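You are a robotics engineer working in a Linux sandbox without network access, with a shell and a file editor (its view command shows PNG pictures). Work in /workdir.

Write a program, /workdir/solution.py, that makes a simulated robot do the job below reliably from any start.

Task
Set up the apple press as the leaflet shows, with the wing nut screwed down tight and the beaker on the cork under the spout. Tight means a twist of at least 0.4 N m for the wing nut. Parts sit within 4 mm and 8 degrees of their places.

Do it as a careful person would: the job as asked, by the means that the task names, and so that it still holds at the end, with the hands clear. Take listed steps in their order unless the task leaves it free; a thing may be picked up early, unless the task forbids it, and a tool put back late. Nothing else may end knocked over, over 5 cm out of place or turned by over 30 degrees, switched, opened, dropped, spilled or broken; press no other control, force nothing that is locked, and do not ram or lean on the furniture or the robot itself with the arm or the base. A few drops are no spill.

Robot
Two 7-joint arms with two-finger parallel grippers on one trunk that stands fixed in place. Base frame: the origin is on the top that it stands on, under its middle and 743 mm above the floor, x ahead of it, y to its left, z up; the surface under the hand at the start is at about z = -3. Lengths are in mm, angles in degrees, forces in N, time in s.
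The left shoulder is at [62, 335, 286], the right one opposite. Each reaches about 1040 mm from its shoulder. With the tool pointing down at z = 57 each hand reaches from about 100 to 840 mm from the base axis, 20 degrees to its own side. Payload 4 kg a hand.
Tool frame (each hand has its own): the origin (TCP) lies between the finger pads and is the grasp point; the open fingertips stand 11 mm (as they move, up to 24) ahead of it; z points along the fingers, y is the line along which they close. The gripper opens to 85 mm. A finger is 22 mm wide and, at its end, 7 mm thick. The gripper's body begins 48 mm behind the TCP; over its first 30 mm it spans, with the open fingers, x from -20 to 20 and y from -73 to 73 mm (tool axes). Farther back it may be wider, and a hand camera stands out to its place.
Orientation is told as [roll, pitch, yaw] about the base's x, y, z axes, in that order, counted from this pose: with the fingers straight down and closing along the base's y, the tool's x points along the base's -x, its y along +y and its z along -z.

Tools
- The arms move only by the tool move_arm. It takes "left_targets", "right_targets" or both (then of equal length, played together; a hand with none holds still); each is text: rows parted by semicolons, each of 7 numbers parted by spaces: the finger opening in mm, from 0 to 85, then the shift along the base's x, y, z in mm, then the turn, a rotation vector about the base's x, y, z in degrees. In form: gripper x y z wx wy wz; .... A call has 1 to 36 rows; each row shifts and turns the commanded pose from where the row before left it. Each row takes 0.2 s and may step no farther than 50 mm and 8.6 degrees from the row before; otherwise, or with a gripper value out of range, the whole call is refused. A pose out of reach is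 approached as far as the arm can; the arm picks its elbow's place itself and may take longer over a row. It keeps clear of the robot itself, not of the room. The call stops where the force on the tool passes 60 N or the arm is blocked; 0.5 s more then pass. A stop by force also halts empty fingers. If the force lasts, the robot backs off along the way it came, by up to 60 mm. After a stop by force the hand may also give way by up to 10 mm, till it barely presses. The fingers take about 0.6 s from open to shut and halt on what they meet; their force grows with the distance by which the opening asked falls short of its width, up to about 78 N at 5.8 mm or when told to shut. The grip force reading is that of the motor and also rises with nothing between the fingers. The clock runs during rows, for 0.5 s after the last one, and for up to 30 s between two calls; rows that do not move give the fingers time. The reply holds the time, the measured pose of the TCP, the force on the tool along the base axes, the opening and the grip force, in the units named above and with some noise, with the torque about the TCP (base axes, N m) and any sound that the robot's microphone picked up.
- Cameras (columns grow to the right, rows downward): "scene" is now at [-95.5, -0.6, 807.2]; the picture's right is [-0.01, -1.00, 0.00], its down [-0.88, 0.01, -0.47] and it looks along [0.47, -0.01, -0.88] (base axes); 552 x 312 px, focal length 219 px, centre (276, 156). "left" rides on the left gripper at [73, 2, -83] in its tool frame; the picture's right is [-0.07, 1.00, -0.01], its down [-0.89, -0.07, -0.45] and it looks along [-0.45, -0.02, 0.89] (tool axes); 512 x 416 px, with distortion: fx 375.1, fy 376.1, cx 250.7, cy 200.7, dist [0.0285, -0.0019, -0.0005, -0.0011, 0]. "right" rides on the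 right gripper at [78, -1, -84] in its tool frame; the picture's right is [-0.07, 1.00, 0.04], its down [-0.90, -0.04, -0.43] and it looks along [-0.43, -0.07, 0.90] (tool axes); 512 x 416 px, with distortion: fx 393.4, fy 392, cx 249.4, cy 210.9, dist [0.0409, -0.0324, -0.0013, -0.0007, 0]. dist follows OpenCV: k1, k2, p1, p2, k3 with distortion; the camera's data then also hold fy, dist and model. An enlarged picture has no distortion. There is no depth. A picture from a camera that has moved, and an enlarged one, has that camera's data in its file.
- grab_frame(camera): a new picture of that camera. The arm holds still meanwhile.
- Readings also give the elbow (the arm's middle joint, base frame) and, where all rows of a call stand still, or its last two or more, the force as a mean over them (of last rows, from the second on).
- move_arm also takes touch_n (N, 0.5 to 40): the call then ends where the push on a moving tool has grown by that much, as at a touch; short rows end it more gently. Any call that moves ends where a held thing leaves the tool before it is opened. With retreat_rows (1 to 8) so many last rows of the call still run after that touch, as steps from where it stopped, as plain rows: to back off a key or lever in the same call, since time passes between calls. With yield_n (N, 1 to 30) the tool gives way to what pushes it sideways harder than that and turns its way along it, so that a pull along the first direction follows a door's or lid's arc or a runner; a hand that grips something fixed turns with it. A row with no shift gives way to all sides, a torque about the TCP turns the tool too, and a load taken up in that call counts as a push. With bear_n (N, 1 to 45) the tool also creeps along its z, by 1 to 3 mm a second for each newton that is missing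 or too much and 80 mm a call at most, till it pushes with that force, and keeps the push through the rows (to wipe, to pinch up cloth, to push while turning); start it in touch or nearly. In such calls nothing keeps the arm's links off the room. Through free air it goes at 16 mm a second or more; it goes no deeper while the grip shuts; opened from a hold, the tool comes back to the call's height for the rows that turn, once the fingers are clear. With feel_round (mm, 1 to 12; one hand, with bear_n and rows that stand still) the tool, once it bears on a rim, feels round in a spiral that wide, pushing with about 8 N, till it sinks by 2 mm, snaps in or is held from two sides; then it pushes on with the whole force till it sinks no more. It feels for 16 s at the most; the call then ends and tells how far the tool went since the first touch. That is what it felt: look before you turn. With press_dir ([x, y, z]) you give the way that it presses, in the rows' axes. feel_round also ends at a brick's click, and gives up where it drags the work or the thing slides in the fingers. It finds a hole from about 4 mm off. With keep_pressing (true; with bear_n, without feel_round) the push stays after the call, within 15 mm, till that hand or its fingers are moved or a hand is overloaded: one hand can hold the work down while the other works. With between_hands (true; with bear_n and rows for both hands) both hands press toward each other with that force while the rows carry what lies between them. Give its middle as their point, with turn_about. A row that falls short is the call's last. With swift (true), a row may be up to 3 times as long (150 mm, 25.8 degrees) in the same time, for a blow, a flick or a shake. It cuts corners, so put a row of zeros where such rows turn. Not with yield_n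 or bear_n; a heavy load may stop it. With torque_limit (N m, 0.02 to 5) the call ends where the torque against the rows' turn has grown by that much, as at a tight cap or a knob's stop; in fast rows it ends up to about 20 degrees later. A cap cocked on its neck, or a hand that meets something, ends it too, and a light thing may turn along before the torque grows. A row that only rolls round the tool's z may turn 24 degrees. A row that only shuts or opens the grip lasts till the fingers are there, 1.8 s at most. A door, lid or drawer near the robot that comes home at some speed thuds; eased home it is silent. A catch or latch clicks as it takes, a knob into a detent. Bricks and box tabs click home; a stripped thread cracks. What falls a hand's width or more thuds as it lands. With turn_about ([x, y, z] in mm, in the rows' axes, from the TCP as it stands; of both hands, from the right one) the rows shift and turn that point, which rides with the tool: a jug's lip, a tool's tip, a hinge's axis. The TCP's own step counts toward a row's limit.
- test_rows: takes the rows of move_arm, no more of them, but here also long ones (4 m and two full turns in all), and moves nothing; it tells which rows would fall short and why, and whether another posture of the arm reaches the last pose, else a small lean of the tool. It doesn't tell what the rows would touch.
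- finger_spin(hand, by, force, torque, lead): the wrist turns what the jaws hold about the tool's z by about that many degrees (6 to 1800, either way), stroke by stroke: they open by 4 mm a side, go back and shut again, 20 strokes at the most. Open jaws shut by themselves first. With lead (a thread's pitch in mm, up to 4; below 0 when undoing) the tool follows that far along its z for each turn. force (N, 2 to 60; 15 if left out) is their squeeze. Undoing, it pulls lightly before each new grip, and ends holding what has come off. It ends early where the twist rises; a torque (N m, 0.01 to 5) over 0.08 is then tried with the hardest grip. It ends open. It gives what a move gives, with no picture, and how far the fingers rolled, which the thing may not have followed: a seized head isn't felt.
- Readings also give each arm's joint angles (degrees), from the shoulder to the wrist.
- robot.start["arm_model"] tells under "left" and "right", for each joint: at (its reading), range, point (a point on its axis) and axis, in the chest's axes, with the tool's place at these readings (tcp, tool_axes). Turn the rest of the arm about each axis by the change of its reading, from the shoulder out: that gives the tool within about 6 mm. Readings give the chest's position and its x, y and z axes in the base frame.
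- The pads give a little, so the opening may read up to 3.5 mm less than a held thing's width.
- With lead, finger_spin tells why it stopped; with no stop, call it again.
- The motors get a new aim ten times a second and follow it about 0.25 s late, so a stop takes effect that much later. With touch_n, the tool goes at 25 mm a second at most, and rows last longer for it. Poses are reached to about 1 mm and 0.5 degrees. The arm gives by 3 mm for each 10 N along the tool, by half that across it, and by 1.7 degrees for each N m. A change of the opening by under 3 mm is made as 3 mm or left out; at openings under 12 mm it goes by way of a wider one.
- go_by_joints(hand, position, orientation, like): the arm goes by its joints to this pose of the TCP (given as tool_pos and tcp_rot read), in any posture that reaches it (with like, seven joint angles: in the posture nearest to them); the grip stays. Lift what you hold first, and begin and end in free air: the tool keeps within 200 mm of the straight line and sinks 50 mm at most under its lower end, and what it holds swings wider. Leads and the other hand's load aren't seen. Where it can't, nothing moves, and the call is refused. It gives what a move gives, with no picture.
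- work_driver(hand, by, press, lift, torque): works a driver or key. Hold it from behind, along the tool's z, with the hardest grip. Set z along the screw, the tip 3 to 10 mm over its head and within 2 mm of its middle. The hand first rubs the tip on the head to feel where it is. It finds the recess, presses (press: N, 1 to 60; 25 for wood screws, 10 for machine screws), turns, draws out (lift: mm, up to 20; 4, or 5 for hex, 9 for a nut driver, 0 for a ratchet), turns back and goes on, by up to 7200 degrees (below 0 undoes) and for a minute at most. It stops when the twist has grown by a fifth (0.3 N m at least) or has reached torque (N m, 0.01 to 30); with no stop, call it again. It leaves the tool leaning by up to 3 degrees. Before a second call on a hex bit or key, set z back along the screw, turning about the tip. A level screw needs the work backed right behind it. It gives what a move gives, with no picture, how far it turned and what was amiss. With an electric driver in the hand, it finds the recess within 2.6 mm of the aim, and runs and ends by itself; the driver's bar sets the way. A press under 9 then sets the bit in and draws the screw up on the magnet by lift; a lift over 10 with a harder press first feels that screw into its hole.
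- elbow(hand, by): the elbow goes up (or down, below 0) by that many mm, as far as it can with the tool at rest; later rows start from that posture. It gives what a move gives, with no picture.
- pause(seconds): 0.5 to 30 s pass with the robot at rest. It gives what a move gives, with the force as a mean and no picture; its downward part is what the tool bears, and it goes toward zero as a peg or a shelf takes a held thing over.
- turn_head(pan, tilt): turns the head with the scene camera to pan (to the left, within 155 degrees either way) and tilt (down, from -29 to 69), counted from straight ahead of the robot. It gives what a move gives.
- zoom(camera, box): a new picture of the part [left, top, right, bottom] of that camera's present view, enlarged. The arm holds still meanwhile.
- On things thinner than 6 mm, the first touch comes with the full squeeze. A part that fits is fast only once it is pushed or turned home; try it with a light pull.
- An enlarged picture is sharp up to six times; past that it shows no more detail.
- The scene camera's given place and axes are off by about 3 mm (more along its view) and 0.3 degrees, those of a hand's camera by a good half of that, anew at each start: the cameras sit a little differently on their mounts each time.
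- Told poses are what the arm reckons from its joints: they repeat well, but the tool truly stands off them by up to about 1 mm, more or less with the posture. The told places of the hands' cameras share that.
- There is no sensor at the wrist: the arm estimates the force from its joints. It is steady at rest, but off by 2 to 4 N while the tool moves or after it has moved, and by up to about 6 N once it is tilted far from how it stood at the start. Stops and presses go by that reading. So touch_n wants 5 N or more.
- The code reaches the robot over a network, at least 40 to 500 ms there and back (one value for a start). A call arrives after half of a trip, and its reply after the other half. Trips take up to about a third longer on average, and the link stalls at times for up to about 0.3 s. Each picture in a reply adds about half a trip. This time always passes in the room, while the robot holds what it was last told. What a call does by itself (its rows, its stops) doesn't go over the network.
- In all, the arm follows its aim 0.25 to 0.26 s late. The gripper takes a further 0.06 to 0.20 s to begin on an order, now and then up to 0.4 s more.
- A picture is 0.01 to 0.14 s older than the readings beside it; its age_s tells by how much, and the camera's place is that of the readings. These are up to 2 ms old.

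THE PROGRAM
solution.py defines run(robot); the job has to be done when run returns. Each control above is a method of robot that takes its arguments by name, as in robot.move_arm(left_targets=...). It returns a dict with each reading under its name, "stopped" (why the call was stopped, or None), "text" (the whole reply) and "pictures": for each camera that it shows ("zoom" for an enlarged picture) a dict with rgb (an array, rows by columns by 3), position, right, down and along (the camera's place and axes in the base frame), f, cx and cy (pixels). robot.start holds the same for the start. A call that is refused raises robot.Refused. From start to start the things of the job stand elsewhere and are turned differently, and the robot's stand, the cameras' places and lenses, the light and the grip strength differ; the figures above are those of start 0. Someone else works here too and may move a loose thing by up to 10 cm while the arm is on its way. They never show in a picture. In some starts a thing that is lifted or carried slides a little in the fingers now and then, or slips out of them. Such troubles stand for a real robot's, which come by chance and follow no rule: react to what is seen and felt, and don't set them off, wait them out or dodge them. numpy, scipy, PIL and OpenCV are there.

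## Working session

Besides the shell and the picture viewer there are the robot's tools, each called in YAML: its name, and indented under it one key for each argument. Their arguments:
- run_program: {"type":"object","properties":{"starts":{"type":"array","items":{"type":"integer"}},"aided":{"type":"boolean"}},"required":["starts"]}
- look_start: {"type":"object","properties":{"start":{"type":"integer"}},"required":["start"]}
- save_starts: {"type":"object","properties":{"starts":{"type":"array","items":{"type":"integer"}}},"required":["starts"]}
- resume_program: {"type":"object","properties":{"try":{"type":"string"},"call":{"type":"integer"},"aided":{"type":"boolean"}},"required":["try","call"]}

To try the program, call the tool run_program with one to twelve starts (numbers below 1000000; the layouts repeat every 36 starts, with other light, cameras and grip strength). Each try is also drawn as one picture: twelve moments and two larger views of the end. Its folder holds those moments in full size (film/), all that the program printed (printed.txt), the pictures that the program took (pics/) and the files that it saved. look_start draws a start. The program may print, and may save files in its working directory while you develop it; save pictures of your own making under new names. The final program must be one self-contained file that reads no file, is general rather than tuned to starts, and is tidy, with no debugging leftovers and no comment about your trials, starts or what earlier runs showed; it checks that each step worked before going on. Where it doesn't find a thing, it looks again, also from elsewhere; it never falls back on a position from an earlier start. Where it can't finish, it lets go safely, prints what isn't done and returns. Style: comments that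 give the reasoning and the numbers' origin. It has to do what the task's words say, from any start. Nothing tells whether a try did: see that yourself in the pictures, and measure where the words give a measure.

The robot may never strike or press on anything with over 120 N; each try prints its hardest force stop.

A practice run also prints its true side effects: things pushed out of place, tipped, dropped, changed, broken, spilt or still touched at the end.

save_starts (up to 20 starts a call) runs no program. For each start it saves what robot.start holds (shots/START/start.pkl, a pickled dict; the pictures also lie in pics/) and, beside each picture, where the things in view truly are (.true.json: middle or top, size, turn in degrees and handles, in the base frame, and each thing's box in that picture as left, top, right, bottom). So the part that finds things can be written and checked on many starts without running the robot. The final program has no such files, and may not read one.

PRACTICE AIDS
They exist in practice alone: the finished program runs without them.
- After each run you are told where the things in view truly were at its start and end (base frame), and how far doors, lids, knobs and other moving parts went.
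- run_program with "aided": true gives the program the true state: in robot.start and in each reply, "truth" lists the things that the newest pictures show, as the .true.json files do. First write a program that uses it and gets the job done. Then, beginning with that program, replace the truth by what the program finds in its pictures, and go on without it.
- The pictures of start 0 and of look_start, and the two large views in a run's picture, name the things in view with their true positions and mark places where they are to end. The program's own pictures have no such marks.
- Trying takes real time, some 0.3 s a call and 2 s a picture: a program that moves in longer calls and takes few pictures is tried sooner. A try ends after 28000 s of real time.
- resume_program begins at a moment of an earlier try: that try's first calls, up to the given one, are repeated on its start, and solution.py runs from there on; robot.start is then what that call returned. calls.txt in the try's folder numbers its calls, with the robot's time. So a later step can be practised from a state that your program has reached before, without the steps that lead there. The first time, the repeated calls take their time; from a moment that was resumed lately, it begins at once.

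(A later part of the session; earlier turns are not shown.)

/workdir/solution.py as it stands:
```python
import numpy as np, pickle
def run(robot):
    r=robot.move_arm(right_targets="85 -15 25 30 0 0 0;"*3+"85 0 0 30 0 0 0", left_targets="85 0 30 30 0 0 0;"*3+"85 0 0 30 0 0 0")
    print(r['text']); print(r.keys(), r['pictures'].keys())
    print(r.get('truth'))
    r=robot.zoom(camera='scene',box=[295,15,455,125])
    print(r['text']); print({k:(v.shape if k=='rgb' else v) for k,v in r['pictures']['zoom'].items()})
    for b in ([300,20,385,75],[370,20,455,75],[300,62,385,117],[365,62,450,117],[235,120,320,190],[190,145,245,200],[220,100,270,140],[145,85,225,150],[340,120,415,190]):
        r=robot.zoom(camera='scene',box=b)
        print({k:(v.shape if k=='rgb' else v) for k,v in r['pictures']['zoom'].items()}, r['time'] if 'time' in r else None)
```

View /workdir/dev/v.png

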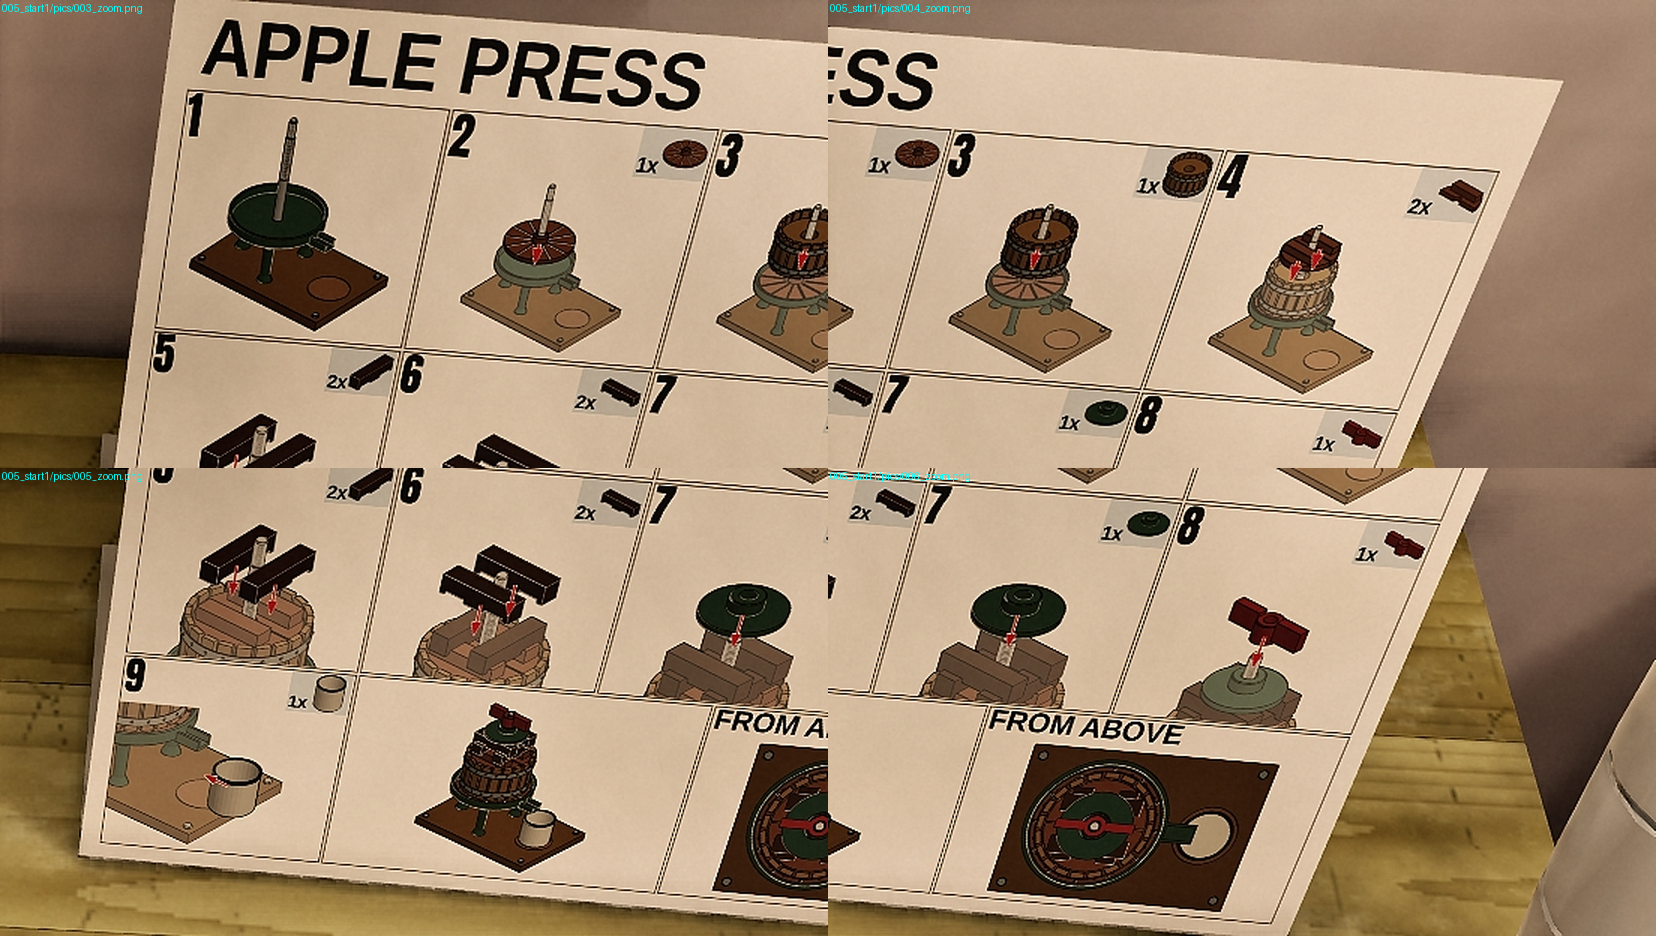

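View /workdir/dev/v2.png

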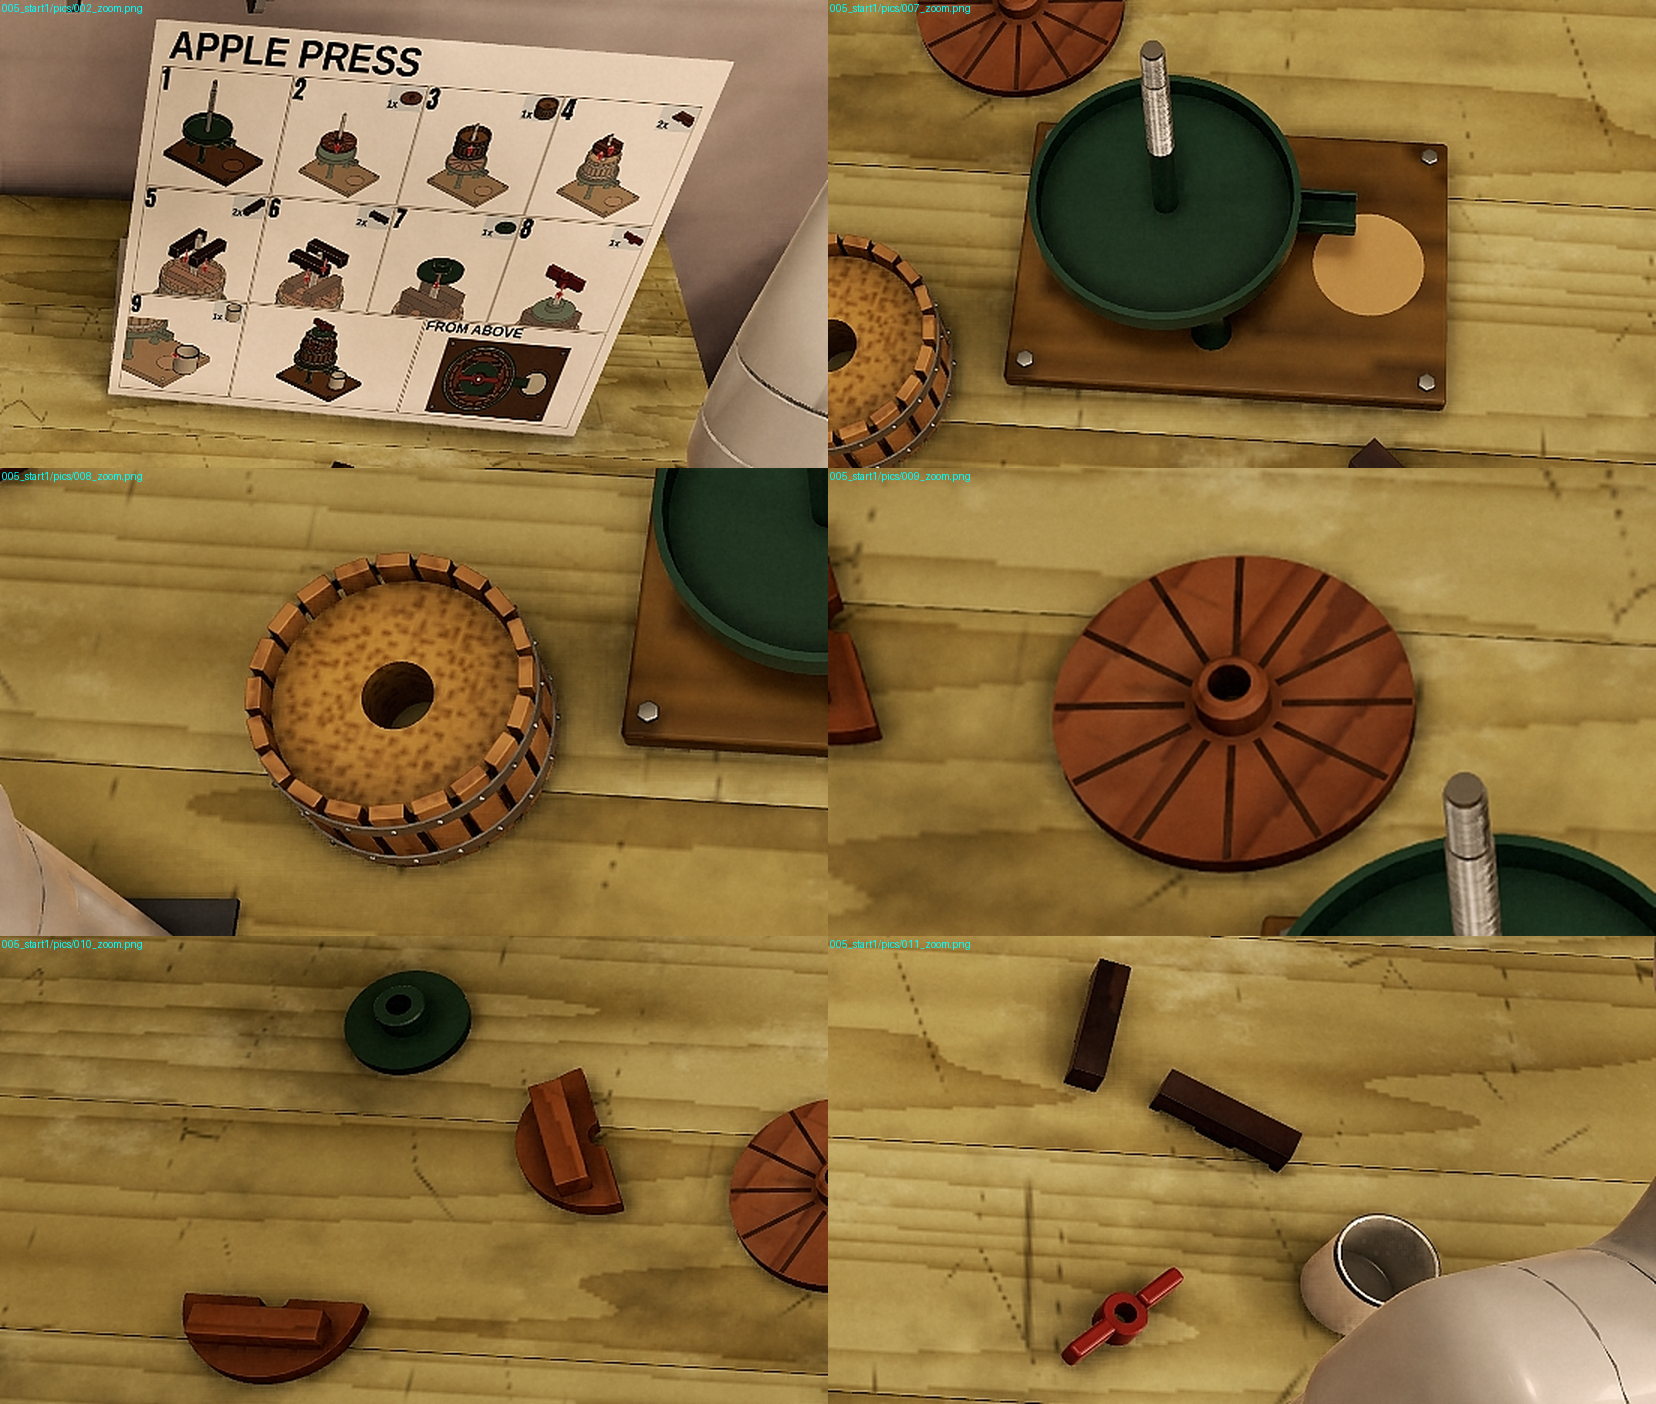

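View /workdir/runs/005_start1/film.png

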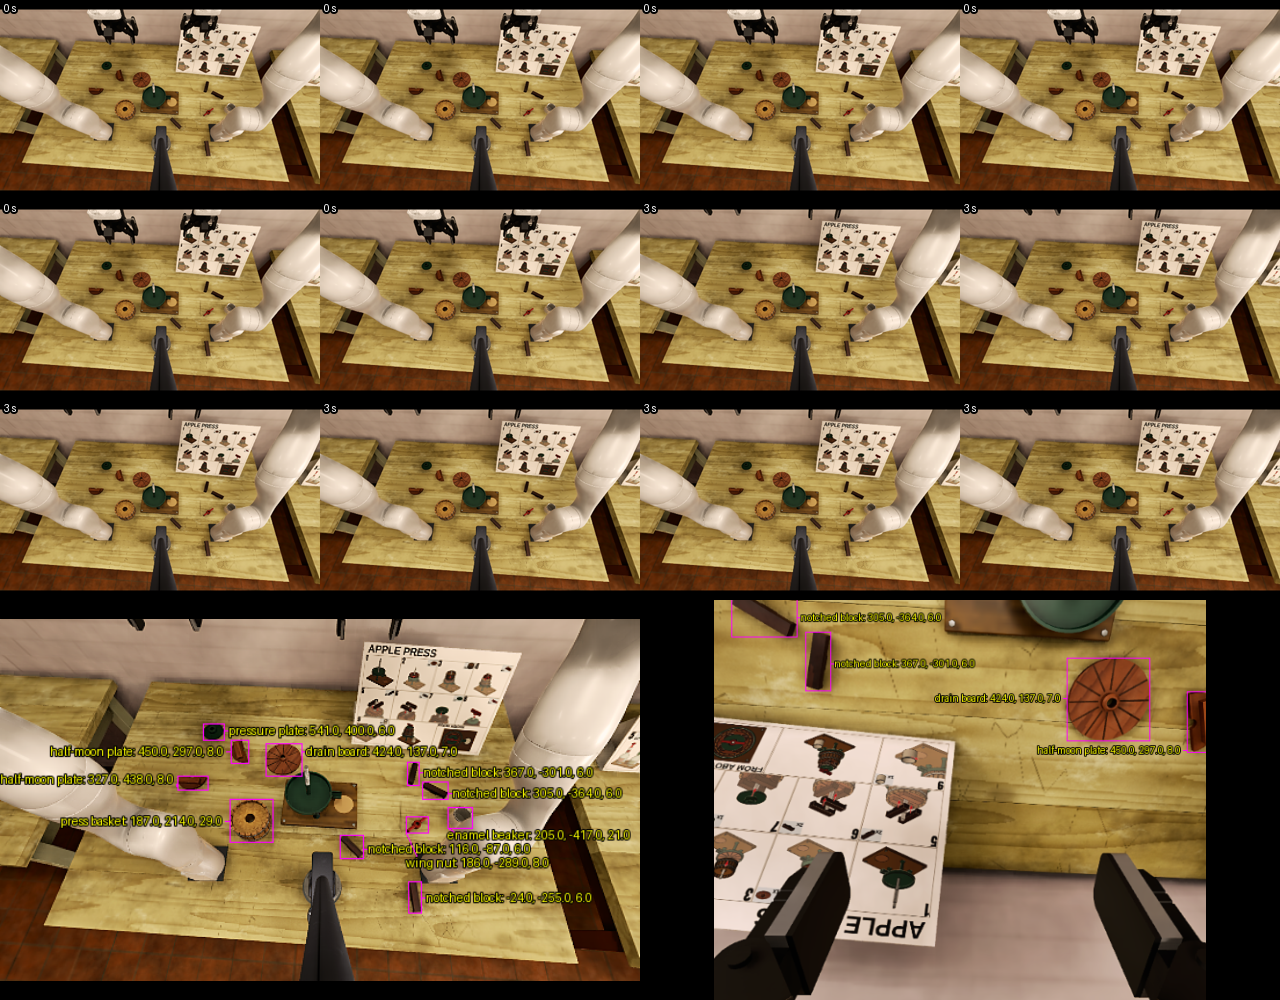

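```bash
cd /workdir; ls runs/005_start1/film; python3 - <<'E'
import json,pickle,numpy as np
for s in range(36):
    d=pickle.load(open(f'shots/{s}/start.pkl','rb'))
    am=d['arm_model']; p=d['pictures']
    print(s,d['chest position'],d['head pan, tilt'],am['left']['point'][0],am['right']['point'][0],d['left_tool_pos'],d['right_tool_pos'],d['left_tcp_rot'][2],d['right_tcp_rot'][2],p['scene']['f'],p['left']['f'],p['right']['f'], p['scene']['rgb'].shape[:2],p['left']['rgb'].shape[:2], np.round(d['chest axes'][0],2))
E
```

```text
00_0s.png
01_0s.png
02_0s.png
03_0s.png
04_0s.png
05_0s.png
06_3s.png
07_3s.png
08_3s.png
09_3s.png
10_3s.png
11_3s.png
0 [-0.1, -0.1, 285.8] [-0.6, 61.9] [60.0, 330.0, -128.3] [60.0, -330.0, -128.3] [330.7, 179.0, 396.6] [350.7, -136.5, 442.4] 0.0 -0.1 218.7 375.1 393.4 (312, 552) (416, 512) [ 1. -0.  0.]
1 [-0.1, -0.2, 285.7] [0.9, 65.5] [60.0, 330.0, -128.3] [60.0, -330.0, -128.3] [338.5, 164.3, 405.9] [433.8, -151.8, 357.3] 0.1 0.1 236.3 396.3 370.7 (312, 552) (416, 512) [1. 0. 0.]
2 [0.0, 0.0, 285.8] [-9.3, 66.2] [60.0, 330.0, -128.3] [60.0, -330.0, -128.3] [398.1, 230.4, 344.6] [345.2, -149.2, 445.6] 0.0 0.0 195.7 388.6 374.3 (312, 552) (416, 512) [1. 0. 0.]
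3 [0.1, 0.0, 285.8] [-1.9, 66.1] [60.0, 330.0, -128.3] [60.0, -330.0, -128.3] [375.1, 443.1, 374.4] [373.0, 47.6, 322.3] 0.0 0.0 205.6 400.0 357.3 (312, 552) (416, 512) [ 1. -0.  0.]
4 [0.0, 0.1, 285.9] [2.6, 63.2] [60.0, 330.0, -128.3] [60.0, -330.0, -128.3] [303.4, 223.0, 405.5] [455.4, -60.5, 373.5] 0.1 -0.1 240.3 406.7 420.8 (312, 552) (416, 512) [ 1. -0.  0.]
5 [0.2, 0.2, 285.8] [-4.7, 65.7] [60.0, 330.0, -128.3] [60.0, -330.0, -128.3] [349.5, 138.6, 437.9] [356.4, -120.7, 439.7] 0.2 0.0 254.4 364.3 373.3 (312, 552) (416, 512) [1. 0. 0.]
6 [0.1, 0.2, 285.7] [-7.8, 64.8] [60.0, 330.0, -128.3] [60.0, -330.0, -128.3] [366.4, 85.6, 378.1] [325.6, -188.1, 413.7] 0.0 0.0 229.7 366.2 404.4 (312, 552) (416, 512) [ 1. -0.  0.]
7 [-0.0, -0.1, 285.8] [6.1, 63.6] [60.0, 330.0, -128.3] [60.0, -330.0, -128.3] [301.8, 225.2, 428.6] [369.3, -73.6, 322.2] 0.1 -0.1 207.8 390.6 387.0 (312, 552) (416, 512) [ 1. -0.  0.]
8 [-0.1, -0.0, 286.0] [2.1, 63.5] [60.0, 330.0, -128.3] [60.0, -330.0, -128.3] [306.0, 219.0, 427.3] [366.0, -83.5, 363.8] 0.0 0.0 248.3 417.9 350.1 (312, 552) (416, 512) [1. 0. 0.]
9 [0.1, 0.1, 285.7] [-0.2, 61.5] [60.0, 330.0, -128.3] [60.0, -330.0, -128.3] [318.0, 200.9, 424.2] [371.9, -55.1, 452.4] 0.0 0.0 215.2 387.8 408.3 (312, 552) (416, 512) [ 1. -0.  0.]
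10 [0.1, 0.0, 285.8] [52.1, 56.9] [60.0, 330.0, -128.3] [60.0, -330.0, -128.3] [383.6, 496.0, 388.0] [371.3, 60.6, 324.2] 0.0 0.0 240.4 351.0 452.6 (312, 552) (416, 512) [1. 0. 0.]
11 [-0.0, 0.0, 285.9] [6.7, 58.6] [60.0, 330.0, -128.3] [60.0, -330.0, -128.3] [343.0, 155.6, 418.5] [352.7, -131.4, 422.1] 0.1 0.1 232.0 413.3 394.6 (312, 552) (416, 512) [1. 0. 0.]
12 [-0.1, 0.1, 285.8] [-24.8, 68.8] [60.0, 330.0, -128.3] [60.0, -330.0, -128.3] [537.0, 83.0, 356.8] [365.8, -279.2, 389.9] 0.0 0.0 198.3 436.6 362.6 (312, 552) (416, 512) [1. 0. 0.]
13 [-0.1, 0.1, 285.8] [-10.5, 60.8] [60.0, 330.0, -128.3] [60.0, -330.0, -128.3] [355.0, 122.6, 379.3] [345.4, -150.5, 453.8] -0.1 -0.2 202.4 399.0 409.7 (312, 552) (416, 512) [1. 0. 0.]
14 [-0.1, -0.0, 285.8] [-4.1, 64.8] [60.0, 330.0, -128.3] [60.0, -330.0, -128.3] [349.9, 138.4, 398.1] [321.7, -194.9, 443.6] 0.0 0.1 237.1 452.0 385.3 (312, 552) (416, 512) [1. 0. 0.]
15 [0.1, -0.0, 285.8] [-16.3, 62.5] [60.0, 330.0, -128.3] [60.0, -330.0, -128.3] [452.1, 83.8, 327.8] [321.7, -194.9, 450.0] 0.0 -0.1 228.0 428.9 409.9 (312, 552) (416, 512) [1. 0. 0.]
16 [-0.0, -0.0, 285.8] [3.0, 59.1] [60.0, 330.0, -128.3] [60.0, -330.0, -128.3] [403.1, 221.8, 363.3] [358.6, -113.4, 373.7] 0.2 0.0 230.9 436.3 391.6 (312, 552) (416, 512) [1. 0. 0.]
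17 [-0.1, 0.0, 285.7] [-11.5, 60.6] [60.0, 330.0, -128.3] [60.0, -330.0, -128.3] [354.3, 126.1, 451.1] [319.6, -198.4, 419.4] 0.0 0.0 224.0 355.5 417.5 (312, 552) (416, 512) [ 1. -0.  0.]
18 [-0.0, -0.0, 285.7] [-0.2, 62.5] [60.0, 330.0, -128.3] [60.0, -330.0, -128.3] [352.4, 131.5, 370.2] [341.2, -157.6, 428.4] 0.0 0.0 201.3 377.5 423.1 (312, 552) (416, 512) [1. 0. 0.]
19 [-0.1, 0.0, 285.9] [-7.2, 63.8] [60.0, 330.0, -128.3] [60.0, -330.0, -128.3] [362.8, 100.3, 405.2] [480.6, -330.2, 348.2] 0.1 0.0 223.0 397.7 377.7 (312, 552) (416, 512) [1. 0. 0.]
20 [-0.1, 0.1, 285.7] [5.9, 66.7] [60.0, 330.0, -128.3] [60.0, -330.0, -128.3] [349.0, 141.1, 382.4] [432.1, -156.4, 353.6] 0.1 0.1 189.4 363.8 437.0 (312, 552) (416, 512) [1. 0. 0.]
21 [-0.1, 0.1, 285.8] [-11.7, 64.2] [60.0, 330.0, -128.3] [60.0, -330.0, -128.3] [367.2, 77.1, 434.5] [331.2, -179.9, 369.9] 0.0 0.1 222.8 427.1 401.2 (312, 552) (416, 512) [1. 0. 0.]
22 [-0.1, -0.1, 285.8] [2.9, 63.2] [60.0, 330.0, -128.3] [60.0, -330.0, -128.3] [302.0, 224.8, 412.5] [367.1, -82.4, 435.8] 0.0 -0.1 212.7 372.7 385.0 (312, 552) (416, 512) [ 1. -0.  0.]
23 [-0.1, 0.0, 285.8] [23.2, 65.4] [60.0, 330.0, -128.3] [60.0, -330.0, -128.3] [333.8, 429.0, 452.4] [375.5, 34.7, 390.9] -0.1 0.0 197.3 376.2 376.1 (312, 552) (416, 512) [1. 0. 0.]
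24 [0.2, 0.2, 285.7] [-1.3, 65.7] [60.0, 330.0, -128.3] [60.0, -330.0, -128.3] [437.0, 448.9, 392.8] [373.1, -44.6, 442.6] 0.1 0.1 204.1 439.2 399.3 (312, 552) (416, 512) [1. 0. 0.]
25 [0.1, 0.1, 286.0] [9.5, 65.9] [60.0, 330.0, -128.3] [60.0, -330.0, -128.3] [489.6, 389.7, 353.6] [368.4, -75.5, 405.9] 0.0 0.0 250.7 425.6 410.3 (312, 552) (416, 512) [1. 0. 0.]
26 [0.1, -0.0, 285.8] [-36.6, 68.4] [60.0, 330.0, -128.3] [60.0, -330.0, -128.3] [453.4, -77.5, 353.2] [171.0, -661.9, 369.3] 0.0 -0.1 187.4 407.9 420.1 (312, 552) (416, 512) [1. 0. 0.]
27 [-0.0, -0.0, 285.9] [2.1, 59.5] [60.0, 330.0, -128.3] [60.0, -330.0, -128.3] [366.5, 83.9, 373.6] [322.7, -193.1, 386.3] -0.2 -0.1 200.4 442.9 375.3 (312, 552) (416, 512) [ 1. -0.  0.]
28 [0.1, 0.0, 285.7] [-3.9, 62.7] [60.0, 330.0, -128.3] [60.0, -330.0, -128.3] [358.0, 113.9, 425.8] [401.7, -223.8, 387.4] -0.2 0.0 226.4 386.7 449.9 (312, 552) (416, 512) [ 1. -0.  0.]
29 [0.1, -0.3, 285.8] [31.0, 58.9] [60.0, 330.0, -128.3] [60.0, -330.0, -128.3] [61.9, 676.8, 446.3] [371.6, 59.4, 339.9] 0.0 0.0 188.2 431.7 432.9 (312, 552) (416, 512) [1. 0. 0.]
30 [-0.1, 0.1, 285.7] [-6.0, 62.8] [60.0, 330.0, -128.3] [60.0, -330.0, -128.3] [446.6, 460.9, 385.2] [375.7, -0.5, 348.5] -0.1 0.0 188.7 389.2 369.1 (312, 552) (416, 512) [ 1. -0.  0.]
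31 [-0.0, 0.1, 285.8] [-10.1, 61.1] [60.0, 330.0, -128.3] [60.0, -330.0, -128.3] [359.1, 113.3, 362.3] [350.5, -135.5, 435.4] 0.0 0.1 227.9 428.1 366.9 (312, 552) (416, 512) [ 1. -0.  0.]
32 [0.1, -0.0, 285.9] [-10.3, 64.2] [60.0, 330.0, -128.3] [60.0, -330.0, -128.3] [371.1, 272.5, 399.9] [454.6, -69.2, 378.0] 0.1 0.0 231.7 440.5 427.6 (312, 552) (416, 512) [ 1. -0.  0.]
33 [-0.2, -0.2, 285.8] [-17.4, 68.8] [60.0, 330.0, -128.3] [60.0, -330.0, -128.3] [458.5, -28.6, 389.5] [340.8, -471.9, 437.6] -0.1 0.1 197.1 373.3 434.9 (312, 552) (416, 512) [1. 0. 0.]
34 [0.1, -0.1, 285.7] [40.7, 62.8] [60.0, 330.0, -128.3] [60.0, -330.0, -128.3] [432.6, 453.9, 355.2] [374.2, 43.6, 401.8] 0.0 0.0 197.2 442.0 376.9 (312, 552) (416, 512) [1. 0. 0.]
35 [-0.1, 0.1, 285.7] [15.5, 58.0] [60.0, 330.0, -128.3] [60.0, -330.0, -128.3] [276.8, 254.8, 443.2] [375.6, 23.7, 331.0] 0.1 0.0 259.4 349.2 359.0 (312, 552) (416, 512) [ 1. -0.  0.]
```

save_starts:
  starts: [36,37,38,39,46,47,72,73,82,83,1000,1001,1002,1003,1004,1005,1006,1007,1008,1009]

```text
shots/36: start.pkl, pics/000_scene.true.json, pics/000_right.true.json, pics/000_left.true.json
shots/37: start.pkl, pics/000_scene.true.json, pics/000_right.true.json, pics/000_left.true.json
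shots/38: start.pkl, pics/000_scene.true.json, pics/000_right.true.json, pics/000_left.true.json
shots/39: start.pkl, pics/000_scene.true.json, pics/000_right.true.json, pics/000_left.true.json
shots/46: start.pkl, pics/000_scene.true.json, pics/000_right.true.json, pics/000_left.true.json
shots/47: start.pkl, pics/000_scene.true.json, pics/000_right.true.json, pics/000_left.true.json
shots/72: start.pkl, pics/000_scene.true.json, pics/000_right.true.json, pics/000_left.true.json
shots/73: start.pkl, pics/000_scene.true.json, pics/000_right.true.json, pics/000_left.true.json
shots/82: start.pkl, pics/000_scene.true.json, pics/000_right.true.json, pics/000_left.true.json
shots/83: start.pkl, pics/000_scene.true.json, pics/000_right.true.json, pics/000_left.true.json
shots/1000: start.pkl, pics/000_scene.true.json, pics/000_right.true.json, pics/000_left.true.json
shots/1001: start.pkl, pics/000_scene.true.json, pics/000_right.true.json, pics/000_left.true.json
shots/1002: start.pkl, pics/000_scene.true.json, pics/000_right.true.json, pics/000_left.true.json
shots/1003: start.pkl, pics/000_scene.true.json, pics/000_right.true.json, pics/000_left.true.json
shots/1004: start.pkl, pics/000_scene.true.json, pics/000_right.true.json, pics/000_left.true.json
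shots/1005: start.pkl, pics/000_scene.true.json, pics/000_right.true.json, pics/000_left.true.json
shots/1006: start.pkl, pics/000_scene.true.json, pics/000_right.true.json, pics/000_left.true.json
shots/1007: start.pkl, pics/000_scene.true.json, pics/000_right.true.json, pics/000_left.true.json
shots/1008: start.pkl, pics/000_scene.true.json, pics/000_right.true.json, pics/000_left.true.json
shots/1009: start.pkl, pics/000_scene.true.json, pics/000_right.true.json, pics/000_left.true.json
```

```bash
cd /workdir; pip list 2>/dev/null | head -50; which gcc g++ cc; cat > dev/truth.py <<'E'
import json,pickle,numpy as np
def truth(s):
    T={}
    for c in ('scene','left','right'):
        for t in json.load(open(f'/workdir/shots/{s}/pics/000_{c}.true.json'))['things']:
            T[(t['name'],tuple(t['centre']))]=t
    return [T[k] for k in sorted(T)]
E
cd dev; python3 - <<'E'
from truth import *
for s in (0,36,72,1008,1,37,73,1009,10,46,82):
    print(s,[(t['name'][:5],*map(int,t['centre']),int(t['yaw'])) for t in truth(s)][:6],truth(s)[0]['size'])
import os
for s in sorted(map(int,os.listdir('../shots'))):
    o=[]
    for t in truth(s):
        c=np.array(t['centre'][:2]); dl=np.linalg.norm(c-[60,330]); dr=np.linalg.norm(c-[60,-330])
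        if 'leaf' not in t['name'] and (min(dl,dr)<190 or min(dl,dr)>620 or c[0]<100 or t['tilt']): o.append((t['name'][:9],int(c[0]),int(c[1]),int(dl),int(dr))+((t['tilt'],) if t['tilt'] else ()))
    if s<36: print(s,truth(s)[0]['size'][0],o)
    else: print(s,truth(s)[0]['size'][0],[t['tilt'] for t in truth(s) if t['tilt']],end=';')
E
```

```text
0 [('drain', 597, 175, 8, 111), ('ename', 458, 58, 22, 61), ('half-', 199, 383, 9, 119), ('half-', 509, -394, 9, -71), ('notch', 380, -287, 7, -16), ('notch', 393, 276, 7, 60)] [127.0, 127.0, 21.0]
36 [('drain', 597, 175, 8, 111), ('ename', 458, 58, 22, 61), ('half-', 199, 383, 9, 119), ('half-', 509, -394, 9, -71), ('notch', 380, -287, 7, -16), ('notch', 393, 276, 7, 60)] [127.0, 127.0, 21.0]
72 [('drain', 597, 175, 8, 111), ('ename', 458, 59, 22, 61), ('half-', 199, 383, 9, 119), ('half-', 509, -394, 9, -71), ('notch', 380, -287, 7, -16), ('notch', 393, 277, 7, 60)] [127.0, 127.0, 21.0]
1008 [('drain', 597, 175, 8, 111), ('ename', 458, 59, 22, 61), ('half-', 199, 383, 9, 119), ('half-', 509, -394, 9, -71), ('notch', 380, -287, 7, -16), ('notch', 393, 277, 7, 60)] [127.0, 127.0, 21.0]
1 [('drain', 424, 137, 7, -28), ('ename', 205, -417, 21, -27), ('half-', 327, 438, 8, 87), ('half-', 450, 297, 8, 20), ('notch', -24, -255, 6, 2), ('notch', 116, -87, 6, -137)] [124.0, 124.0, 20.0]
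37 [('drain', 424, 137, 7, -28), ('ename', 205, -417, 21, -27), ('half-', 327, 438, 8, 87), ('half-', 451, 297, 8, 20), ('notch', -25, -255, 6, 2), ('notch', 116, -87, 6, -137)] [124.0, 124.0, 20.0]
73 [('drain', 424, 137, 7, -28), ('ename', 205, -417, 21, -27), ('half-', 327, 438, 8, 87), ('half-', 451, 297, 8, 20), ('notch', -25, -255, 6, 2), ('notch', 116, -87, 6, -137)] [124.0, 124.0, 20.0]
1009 [('drain', 424, 137, 7, -28), ('ename', 205, -417, 21, -27), ('half-', 327, 438, 8, 87), ('half-', 451, 297, 8, 20), ('notch', -25, -255, 6, 2), ('notch', 116, -87, 6, -137)] [124.0, 124.0, 20.0]
10 [('drain', 467, 550, 4, 179), ('ename', 405, 83, 18, 55), ('half-', 61, 648, 5, -67), ('half-', 456, 815, 5, -2), ('notch', 111, 181, 3, -91), ('notch', 269, 47, 3, -81)] [134.0, 134.0, 22.0]
46 [('drain', 467, 550, 4, 179), ('ename', 405, 83, 18, 55), ('half-', 61, 648, 5, -67), ('half-', 456, 815, 5, -2), ('notch', 111, 181, 3, -91), ('notch', 269, 47, 3, -81)] [134.0, 134.0, 22.0]
82 [('drain', 467, 550, 4, 179), ('ename', 405, 83, 18, 55), ('half-', 61, 648, 5, -67), ('half-', 456, 815, 5, -2), ('notch', 111, 181, 3, -91), ('notch', 269, 47, 3, -81)] [134.0, 134.0, 22.0]
0 127.0 [('half-moon', 199, 383, 148, 726), ('press bas', 120, 182, 159, 515)]
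1 124.0 [('enamel be', 205, -417, 760, 169), ('notched b', -24, -255, 591, 112), ('press bas', 187, 214, 172, 558), ('wing nut', 186, -289, 631, 132)]
2 130.0 [('half-moon', 235, 275, 183, 629), ('notched b', 101, -220, 551, 117), ('notched b', 216, -410, 756, 175)]
3 132.0 [('half-moon', 209, 400, 164, 745), ('wing nut', 136, -296, 630, 83)]
4 124.0 []
5 135.0 [('half-moon', 80, 207, 124, 537), ('notched b', 198, -416, 758, 162), ('wing nut', 60, -206, 536, 124)]
6 131.0 [('half-moon', 218, 274, 167, 624)]
7 129.0 [('press bas', 132, 166, 179, 501)]
8 134.0 [('notched b', 131, -206, 540, 142), ('press bas', 183, 186, 189, 530)]
9 143.0 [('half-moon', 175, -210, 552, 166), ('press bas', 221, 311, 162, 660)]
10 134.0 [('half-moon', 61, 648, 318, 978), ('half-moon', 456, 815, 626, 1211), ('notched b', 111, 181, 157, 513), ('press bas', -3, 512, 192, 844)]
11 139.0 [('enamel be', 727, -67, 776, 716), ('half-moon', 76, 144, 186, 474), ('notched b', 766, -214, 891, 715), ('notched b', 924, 32, 913, 936), ('wing nut', 714, 57, 708, 759)]
12 138.0 [('notched b', 176, -356, 695, 118), ('wing nut', 143, 272, 101, 607)]
13 129.0 []
14 130.0 [('enamel be', 206, -277, 624, 155), ('half-moon', 90, 145, 187, 475)]
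15 137.0 [('enamel be', 198, -259, 604, 155), ('half-moon', 53, -454, 784, 124)]
16 130.0 [('notched b', 192, -340, 682, 132), ('pressure ', 211, 315, 151, 662)]
17 134.0 [('notched b', 234, -320, 672, 174)]
18 144.0 [('notched b', 181, -385, 725, 132)]
19 128.0 [('notched b', 92, 140, 192, 471), ('notched b', 242, -297, 652, 184)]
20 125.0 [('enamel be', 232, -315, 667, 172), ('notched b', 26, -160, 491, 173), ('notched b', 176, -412, 751, 142), ('pressure ', 185, 233, 158, 576)]
21 138.0 [('wing nut', 213, -256, 605, 169)]
22 140.0 [('enamel be', 80, -187, 517, 144)]
23 138.0 [('notched b', 99, -180, 511, 154)]
24 140.0 [('enamel be', 175, -372, 711, 122), ('notched b', 25, -190, 521, 144)]
25 126.0 [('notched b', 34, -120, 450, 211), ('notched b', 187, -205, 549, 178), ('wing nut', 188, 352, 129, 693)]
26 127.0 [('half-moon', 130, 158, 185, 492), ('notched b', 101, -222, 553, 115), ('wing nut', 175, -436, 774, 156)]
27 143.0 [('half-moon', 205, 301, 147, 647)]
28 127.0 [('half-moon', 186, 300, 129, 642), ('notched b', 177, -432, 770, 155)]
29 144.0 [('notched b', 174, 426, 149, 764)]
30 129.0 [('notched b', 55, -191, 521, 139), ('notched b', 156, -276, 613, 110)]
31 142.0 [('enamel be', 778, -81, 827, 759), ('half-moon', 13, -119, 451, 216), ('notched b', 650, 34, 660, 693), ('notched b', 693, -299, 892, 633), ('notched b', 783, 13, 789, 800), ('wing nut', 906, -31, 919, 897)]
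32 130.0 [('notched b', 105, -218, 549, 120), ('wing nut', 180, 334, 120, 674)]
33 132.0 [('enamel be', 163, -327, 665, 103)]
34 142.0 [('enamel be', 93, 223, 111, 553), ('press bas', 49, 480, 150, 810), ('pressure ', 23, 661, 333, 991)]
35 142.0 [('drain boa', 719, 170, 678, 827), ('half-moon', 767, 383, 708, 1004), ('wing nut', 168, 217, 156, 557)]
36 127.0 [];37 124.0 [];38 130.0 [];39 132.0 [];46 134.0 [];47 139.0 [];72 127.0 [];73 124.0 [];82 134.0 [];83 139.0 [];1000 127.0 [];1001 144.0 [];1002 129.0 [];1003 142.0 [];1004 130.0 [];1005 132.0 [];1006 142.0 [];1007 142.0 [];1008 127.0 [];1009 124.0 [];which: no gcc in (/usr/local/sbin:/usr/local/bin:/usr/sbin:/usr/bin:/sbin:/bin)
which: no g++ in (/usr/local/sbin:/usr/local/bin:/usr/sbin:/usr/bin:/sbin:/bin)
which: no cc in (/usr/local/sbin:/usr/local/bin:/usr/sbin:/usr/bin:/sbin:/bin)
```

```bash
cd /workdir; cat > dev/lib0.py <<'E'
import numpy as np, cv2, pickle, time
from scipy.spatial.transform import Rotation as Rot
R0=np.diag([-1.,1,-1])
def rz(a): return Rot.from_euler('z',a,degrees=True).as_matrix()
def ry(a): return Rot.from_euler('y',a,degrees=True).as_matrix()
def rx(a): return Rot.from_euler('x',a,degrees=True).as_matrix()
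def unit(v): v=np.array(v,float); return v/np.linalg.norm(v)
class Bot:
    def __init__(s,robot):
        s.r=robot; s.last=robot.start; s.grip={h:85 for h in ('left','right')}; s.mount={}; s.K={}
        for h in ('left','right'):
            pic=robot.start['pictures'].get(h) or robot.grab_frame(camera=h)['pictures'][h]
            p,R=s.pose(h); C=np.c_[pic['right'],pic['down'],pic['along']]
            s.mount[h]=(R.T@(pic['position']-p),R.T@C); s.K[h]=pic
        s.K['scene']=robot.start['pictures'].get('scene') or robot.grab_frame(camera='scene')['pictures']['scene']
        s.log=[]
    def pose(s,h): return np.array(s.last[h+'_tool_pos']),Rot.from_euler('xyz',s.last[h+'_tcp_rot'],degrees=True).as_matrix()@R0
    def rows(s,h,p,R,step=45,astep=8,g=None):
        p0,Ra=s.pose(h); d=np.array(p)-p0; w=Rot.from_matrix(R@Ra.T).as_rotvec(degrees=True)
        n=max(1,int(np.ceil(max(np.linalg.norm(d)/step,np.linalg.norm(w)/astep))))
        return ';'.join(['%.1f %.3f %.3f %.3f %.3f %.3f %.3f'%(s.grip[h],*(d/n),*(w/n))]*min(n,36))
    def go(s,h,p,R=None,g=None,step=45,**kw):
        if R is None: R=s.pose(h)[1]
        if g is not None: s.grip[h]=g
        s.last=s.r.move_arm(**{h+'_targets':s.rows(h,p,R,step)},**kw)
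        q,Q=s.pose(h)
        print('go',h,np.round(p,1),'err',np.round(q-p,1),np.round(Rot.from_matrix(Q@R.T).as_rotvec(degrees=True),1),s.last['stopped'],s.last[h+'_joint angles'],s.last[h+'_ft_force'],s.last[h+'_gripper_width'],s.last['time'])
        return s.last
    def cam(s,c):
        if c=='scene': k=s.K[c]; return k['position'],np.c_[k['right'],k['down'],k['along']]
        p,R=s.pose(c); return p+R@s.mount[c][0],R@s.mount[c][1]
    def zoom(s,c,X,rad):
        o,C=s.cam(c); k=s.K[c]; v=C.T@(np.array(X)-o); u=k['cx']+k['f']*v[0]/v[2]; w=k['cy']+k['f']*v[1]/v[2]; r=k['f']*rad/v[2]
        H,W=k['rgb'].shape[:2]
        try:
            out=s.r.zoom(camera=c,box=[max(0,u-r),max(0,w-r),min(W,u+r),min(H,w+r)])
        except s.r.Refused as e:
            print('refused',e); return
        s.log.append((c,out['pictures']['zoom'],{k:v for k,v in s.last.items() if k!='pictures'})); return out['pictures']['zoom']
    def frame(s,c):
        out=s.r.grab_frame(camera=c); s.log.append((c,out['pictures'][c],{k:v for k,v in s.last.items() if k!='pictures'})); return out['pictures'][c]
    def look(s,h,X,dist,R):
        o,C=s.mount[h]; a=R@C@unit([0,-0.15,1])
        return s.go(h,np.array(X)-dist*a-R@o,R)
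    def save(s): pickle.dump(s.log,open('log.pkl','wb'))
E
cat > dev/cam.py <<'E'
import numpy as np, cv2, json
from PIL import Image
def load(f):
    d=json.load(open(f[:-4]+'.json')); d={k:(np.array(v,float) if isinstance(v,list) else v) for k,v in d.items()}
    d['rgb']=np.array(Image.open(f).convert('RGB')); return d
def ray(p,u,v):
    x=(u-p['cx'])/p['f']; y=(v-p['cy'])/p.get('fy',p['f'])
    if 'dist' in p: x,y=cv2.undistortPoints(np.array([[[x,y]]]),np.eye(3),p['dist'])[0,0]
    return p['along']+x*p['right']+y*p['down']
def onz(p,u,v,z):
    d=ray(p,u,v); return p['position']+d*(z-p['position'][2])/d[2]
def tri(*obs):
    A=np.zeros((3,3));b=np.zeros(3);L=[]
    for p,u,v in obs:
        d=ray(p,u,v); d/=np.linalg.norm(d); P=np.eye(3)-np.outer(d,d); A+=P; b+=P@p['position']; L.append((P,p['position']))
    X=np.linalg.solve(A,b); return X.round(2),[round(float(np.linalg.norm(P@(X-o))),2) for P,o in L]
E
cd dev; python3 - <<'E'
from truth import *; from cam import *
for t in truth(8): print(t)
p=load('../shots/8/pics/000_scene.png')
print(onz(p,1368-1104,769-624,75),onz(p,1404-1104,779-624,5))
E
```

```text
{'name': 'drain board', 'centre': [524.0, 156.0, 4.0], 'size': [134.0, 134.0, 22.0], 'yaw': 88.0, 'tilt': 0, 'foot_top_z': [-7.0, 15.0], 'box': [369, 186, 468, 272]}
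{'name': 'enamel beaker', 'centre': [425.0, -216.0, 19.0], 'size': [56.0, 56.0, 52.0], 'yaw': 35.0, 'tilt': 0, 'foot_top_z': [-7.0, 45.0], 'box': [117, 142, 173, 197]}
{'name': 'half-moon plate', 'centre': [367.0, -144.0, 5.0], 'size': [106.0, 52.0, 24.0], 'yaw': 18.0, 'tilt': 0, 'foot_top_z': [-7.0, 17.0], 'box': [167, 82, 225, 164]}
{'name': 'half-moon plate', 'centre': [378.0, 243.0, 5.0], 'size': [106.0, 52.0, 24.0], 'yaw': -87.0, 'tilt': 0, 'foot_top_z': [-7.0, 17.0], 'box': [467, 108, 520, 151]}
{'name': 'notched block', 'centre': [131.0, -206.0, 3.0], 'size': [84.0, 20.0, 20.0], 'yaw': 56.0, 'tilt': 0, 'foot_top_z': [-7.0, 13.0]}
{'name': 'notched block', 'centre': [231.0, -228.0, 3.0], 'size': [84.0, 20.0, 20.0], 'yaw': 163.0, 'tilt': 0, 'foot_top_z': [-7.0, 13.0], 'box': [101, -17, 133, 38]}
{'name': 'notched block', 'centre': [236.0, 405.0, 3.0], 'size': [84.0, 20.0, 20.0], 'yaw': 95.0, 'tilt': 0, 'foot_top_z': [-7.0, 13.0]}
{'name': 'notched block', 'centre': [421.0, -49.0, 3.0], 'size': [84.0, 20.0, 20.0], 'yaw': 102.0, 'tilt': 0, 'foot_top_z': [-7.0, 13.0], 'box': [244, 147, 310, 178]}
{'name': 'press basket', 'centre': [183.0, 186.0, 28.0], 'size': [124.0, 124.0, 70.0], 'yaw': 114.0, 'tilt': 0, 'foot_top_z': [-7.0, 64.0], 'box': [451, -18, 522, 10]}
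{'name': 'press leaflet', 'centre': [646.0, -135.0, 119.0], 'size': [397.0, 182.0, 251.0], 'yaw': -93.0, 'tilt': 0, 'foot_top_z': [-7.0, 244.0], 'box': [59, 241, 378, 420]}
{'name': 'pressure plate', 'centre': [430.0, 473.0, 3.0], 'size': [78.0, 78.0, 20.0], 'yaw': 174.0, 'tilt': 0, 'foot_top_z': [-7.0, 13.0]}
{'name': 'wing nut', 'centre': [187.0, -93.0, 5.0], 'size': [84.0, 26.0, 24.0], 'yaw': -116.0, 'tilt': 0, 'foot_top_z': [-7.0, 17.0]}
[306.22716883  57.23328397  75.        ] [308.41736197 -69.71926532   5.        ]
```

```bash
cd /workdir; cat dev/lib0.py - > solution.py <<'E'
def run(robot):
    b=Bot(robot)
    P=np.array([306,57,0.])
    parts={'drain':(524,156,4,75),'beaker':(425,-216,19,45),'half':(378,243,5,60),'half2':(367,-144,5,60),'block':(131,-206,3,50),'basket':(183,186,28,80),'plate':(430,473,3,50),'nut':(187,-93,5,50)}
    for k,v in parts.items(): b.zoom('scene',v[:3],v[3])
    b.zoom('scene',P+[0,-30,80],140); b.zoom('scene',P+[0,0,180],50)
    # gripper from the other hand
    b.go('left',[330,150,450],R0)
    b.go('right',[330,-200,500],R0)
    print(robot.test_rows(right_targets='85 0 0 0 60 0 0;85 0 0 0 0 0 90;85 700 0 0 0 0 0'))
    print(robot.test_rows(right_targets='85 -150 -100 -450 0 0 0'))
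    print(robot.test_rows(right_targets='85 0 350 0 0 0 0'))
    # side view of press with right hand, camera looking along +y
    R=rz(90)@ry(-55)@R0
    b.go('right',[306,-150,300],R)
    b.go('right',[306,-150,120],R)
    b.frame('right'); b.frame('scene')
    b.zoom('right',P+[0,0,180],55); b.zoom('right',P+[0,0,110],55); b.zoom('right',P+[0,-50,50],85)
    b.go('right',[330,-150,400],R)
    for yaw in (0,-90):
      for g in (85,50,20,0):
        b.go('left',[330,150,420],rz(yaw)@R0,g=g); b.go('left',[330,150,420])
        b.zoom('right',[330,150,475],95)
        if yaw==0: b.frame('left')
      b.frame('right')
    b.save()
E
```

```text
(no output)
```

run_program:
  starts: [8]
  aided: true

```text
start 8: the program ran to its end; ended at 38 s after 53 calls; force stops 0; side effects: none; picture: runs/007_start8/film.png
truly, at the start (base frame, mm): drain board middle [524.0, 156.0, 4.0], turned 88.0 degrees; press basket middle [183.0, 186.0, 28.0], turned 114.0 degrees; half-moon plate middle [367.0, -144.0, 5.0], turned 18.0 degrees; half-moon plate middle [378.0, 243.0, 5.0], turned -87.0 degrees; notched block middle [236.0, 405.0, 3.0], turned 95.0 degrees; notched block middle [421.0, -49.0, 3.0], turned 102.0 degrees; notched block middle [131.0, -206.0, 3.0], turned 56.0 degrees; notched block middle [231.0, -228.0, 3.0], turned 163.0 degrees; pressure plate middle [430.0, 473.0, 3.0], turned 174.0 degrees; enamel beaker middle [425.0, -216.0, 19.0], turned 35.0 degrees; wing nut middle [187.0, -93.0, 5.0], turned -116.0 degrees; press leaflet middle [646.0, -135.0, 119.0], turned -93.0 degrees
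truly, at the end (base frame, mm): drain board middle [524.0, 156.0, 4.0], turned 88.0 degrees; press basket middle [183.0, 186.0, 28.0], turned 114.0 degrees; half-moon plate middle [367.0, -144.0, 5.0], turned 18.0 degrees; half-moon plate middle [378.0, 243.0, 5.0], turned -87.0 degrees; notched block middle [236.0, 405.0, 3.0], turned 95.0 degrees; notched block middle [421.0, -49.0, 3.0], turned 102.0 degrees; notched block middle [131.0, -206.0, 3.0], turned 56.0 degrees; notched block middle [231.0, -228.0, 3.0], turned 163.0 degrees; pressure plate middle [430.0, 473.0, 3.0], turned 174.0 degrees; enamel beaker middle [425.0, -216.0, 19.0], turned 35.0 degrees; wing nut middle [187.0, -93.0, 5.0], turned -116.0 degrees
.3 32.2] [ 0.  -0.2  0.3] stopped in row 4 (right hand): the arm was blocked (upper arm on something outside); the commanded pose is now the measured one [139.2, -123.9, 32.7, 142.5, 70.8, 95.4, 176.4] [2.6, -4.1, -0.3] 85.3 11.1
go right [ 330 -150  400] err [ 0.  -1.2  0.2] [-0.1 -0.1  0. ] None [143.8, -85.3, 20.7, 115.6, 53.6, 90.6, 167.7] [2.5, -3.9, -0.9] 85.3 14.2
go left [330 150 420] err [0.3 0.1 0.1] [0.1 0.1 0.1] None [77.3, 0.6, 45.1, 85.3, -0.4, 94.4, 147.7] [0.2, -0.3, 0.6] 85.3 15.1
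go left [330 150 420] err [0.3 0.1 0.1] [-0.1 -0.1 -0.1] None [77.3, 0.6, 45.1, 85.4, -0.4, 94.3, 147.7] [0.5, -0.5, 1.0] 85.3 15.9
go left [330 150 420] err [-1.  0.  0.] [0. 0. 0.] None [77.5, 0.4, 44.9, 85.5, -0.3, 94.3, 147.4] [-0.2, -0.2, 0.5] 50.4 17.6
go left [330 150 420] err [0.4 0.5 0.3] [0. 0. 0.] None [77.3, 0.6, 45.0, 85.4, -0.4, 94.3, 147.7] [0.4, -0.2, 1.1] 50.4 18.5
go left [330 150 420] err [ 0.2 -0.9  0.1] [0. 0. 0.] None [77.3, 0.7, 45.0, 85.3, -0.5, 94.3, 147.6] [0.2, 0.0, 0.6] 20.5 20.2
go left [330 150 420] err [ 0.4  0.  -1. ] [0. 0. 0.] None [77.3, 0.5, 45.0, 85.6, -0.4, 94.1, 147.7] [0.1, -1.1, 1.2] 20.5 21.0
go left [330 150 420] err [0.2 0.2 0. ] [0. 0. 0.] None [77.2, 0.5, 45.0, 85.4, -0.4, 94.3, 147.7] [0.1, -1.5, 1.2] 0.0 22.9
go left [330 150 420] err [-0.8  0.1 -0.2] [0. 0. 0.] None [77.4, 0.4, 44.8, 85.5, -0.3, 94.2, 147.4] [-0.8, -1.6, 1.8] 0.0 23.7
go left [330 150 420] err [-0.3  0.  -0.3] [-0.4 -0.   2.4] None [-16.0, 46.5, -122.2, 83.2, 43.9, 117.3, 175.4] [-0.6, 0.5, 0.6] 85.3 29.6
go left [330 150 420] err [-0.3  0.  -0.3] [0.1 0.  0.1] None [-16.0, 46.4, -122.0, 83.2, 43.9, 117.3, 175.3] [-0.7, 0.2, 0.7] 85.3 30.5
go left [330 150 420] err [-0.2 -1.1 -1.4] [-0.3 -0.   2. ] None [-15.8, 46.6, -122.0, 83.3, 44.0, 117.2, 175.6] [0.7, -0.8, 1.3] 50.0 32.0
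go left [330 150 420] err [-1.1 -0.1 -0.2] [0. 0. 0.] None [-16.0, 46.5, -122.2, 83.3, 43.8, 117.3, 175.6] [0.2, -0.1, 0.5] 50.0 33.0
go left [330 150 420] err [-1.1 -0.2 -0.2] [-0.3 -0.   2. ] None [-16.0, 46.5, -122.2, 83.3, 43.9, 117.3, 175.6] [0.1, -0.1, 0.6] 20.2 34.6
go left [330 150 420] err [-0.1 -0.1 -0.3] [0. 0. 0.] None [-15.9, 46.5, -122.1, 83.2, 44.0, 117.4, 175.7] [-0.3, -0.7, -0.5] 20.2 35.4
go left [330 150 420] err [-0.8 -0.3 -1.1] [-0.3 -0.   2. ] None [-16.0, 46.6, -122.1, 83.4, 43.9, 117.3, 175.5] [0.4, -0.3, -0.4] 0.0 37.0
go left [330 150 420] err [-0.8 -0.3 -1.1] [0. 0. 0.] None [-16.0, 46.6, -122.1, 83.4, 43.9, 117.3, 175.5] [0.3, -0.4, -0.4] 0.0 37.9
```

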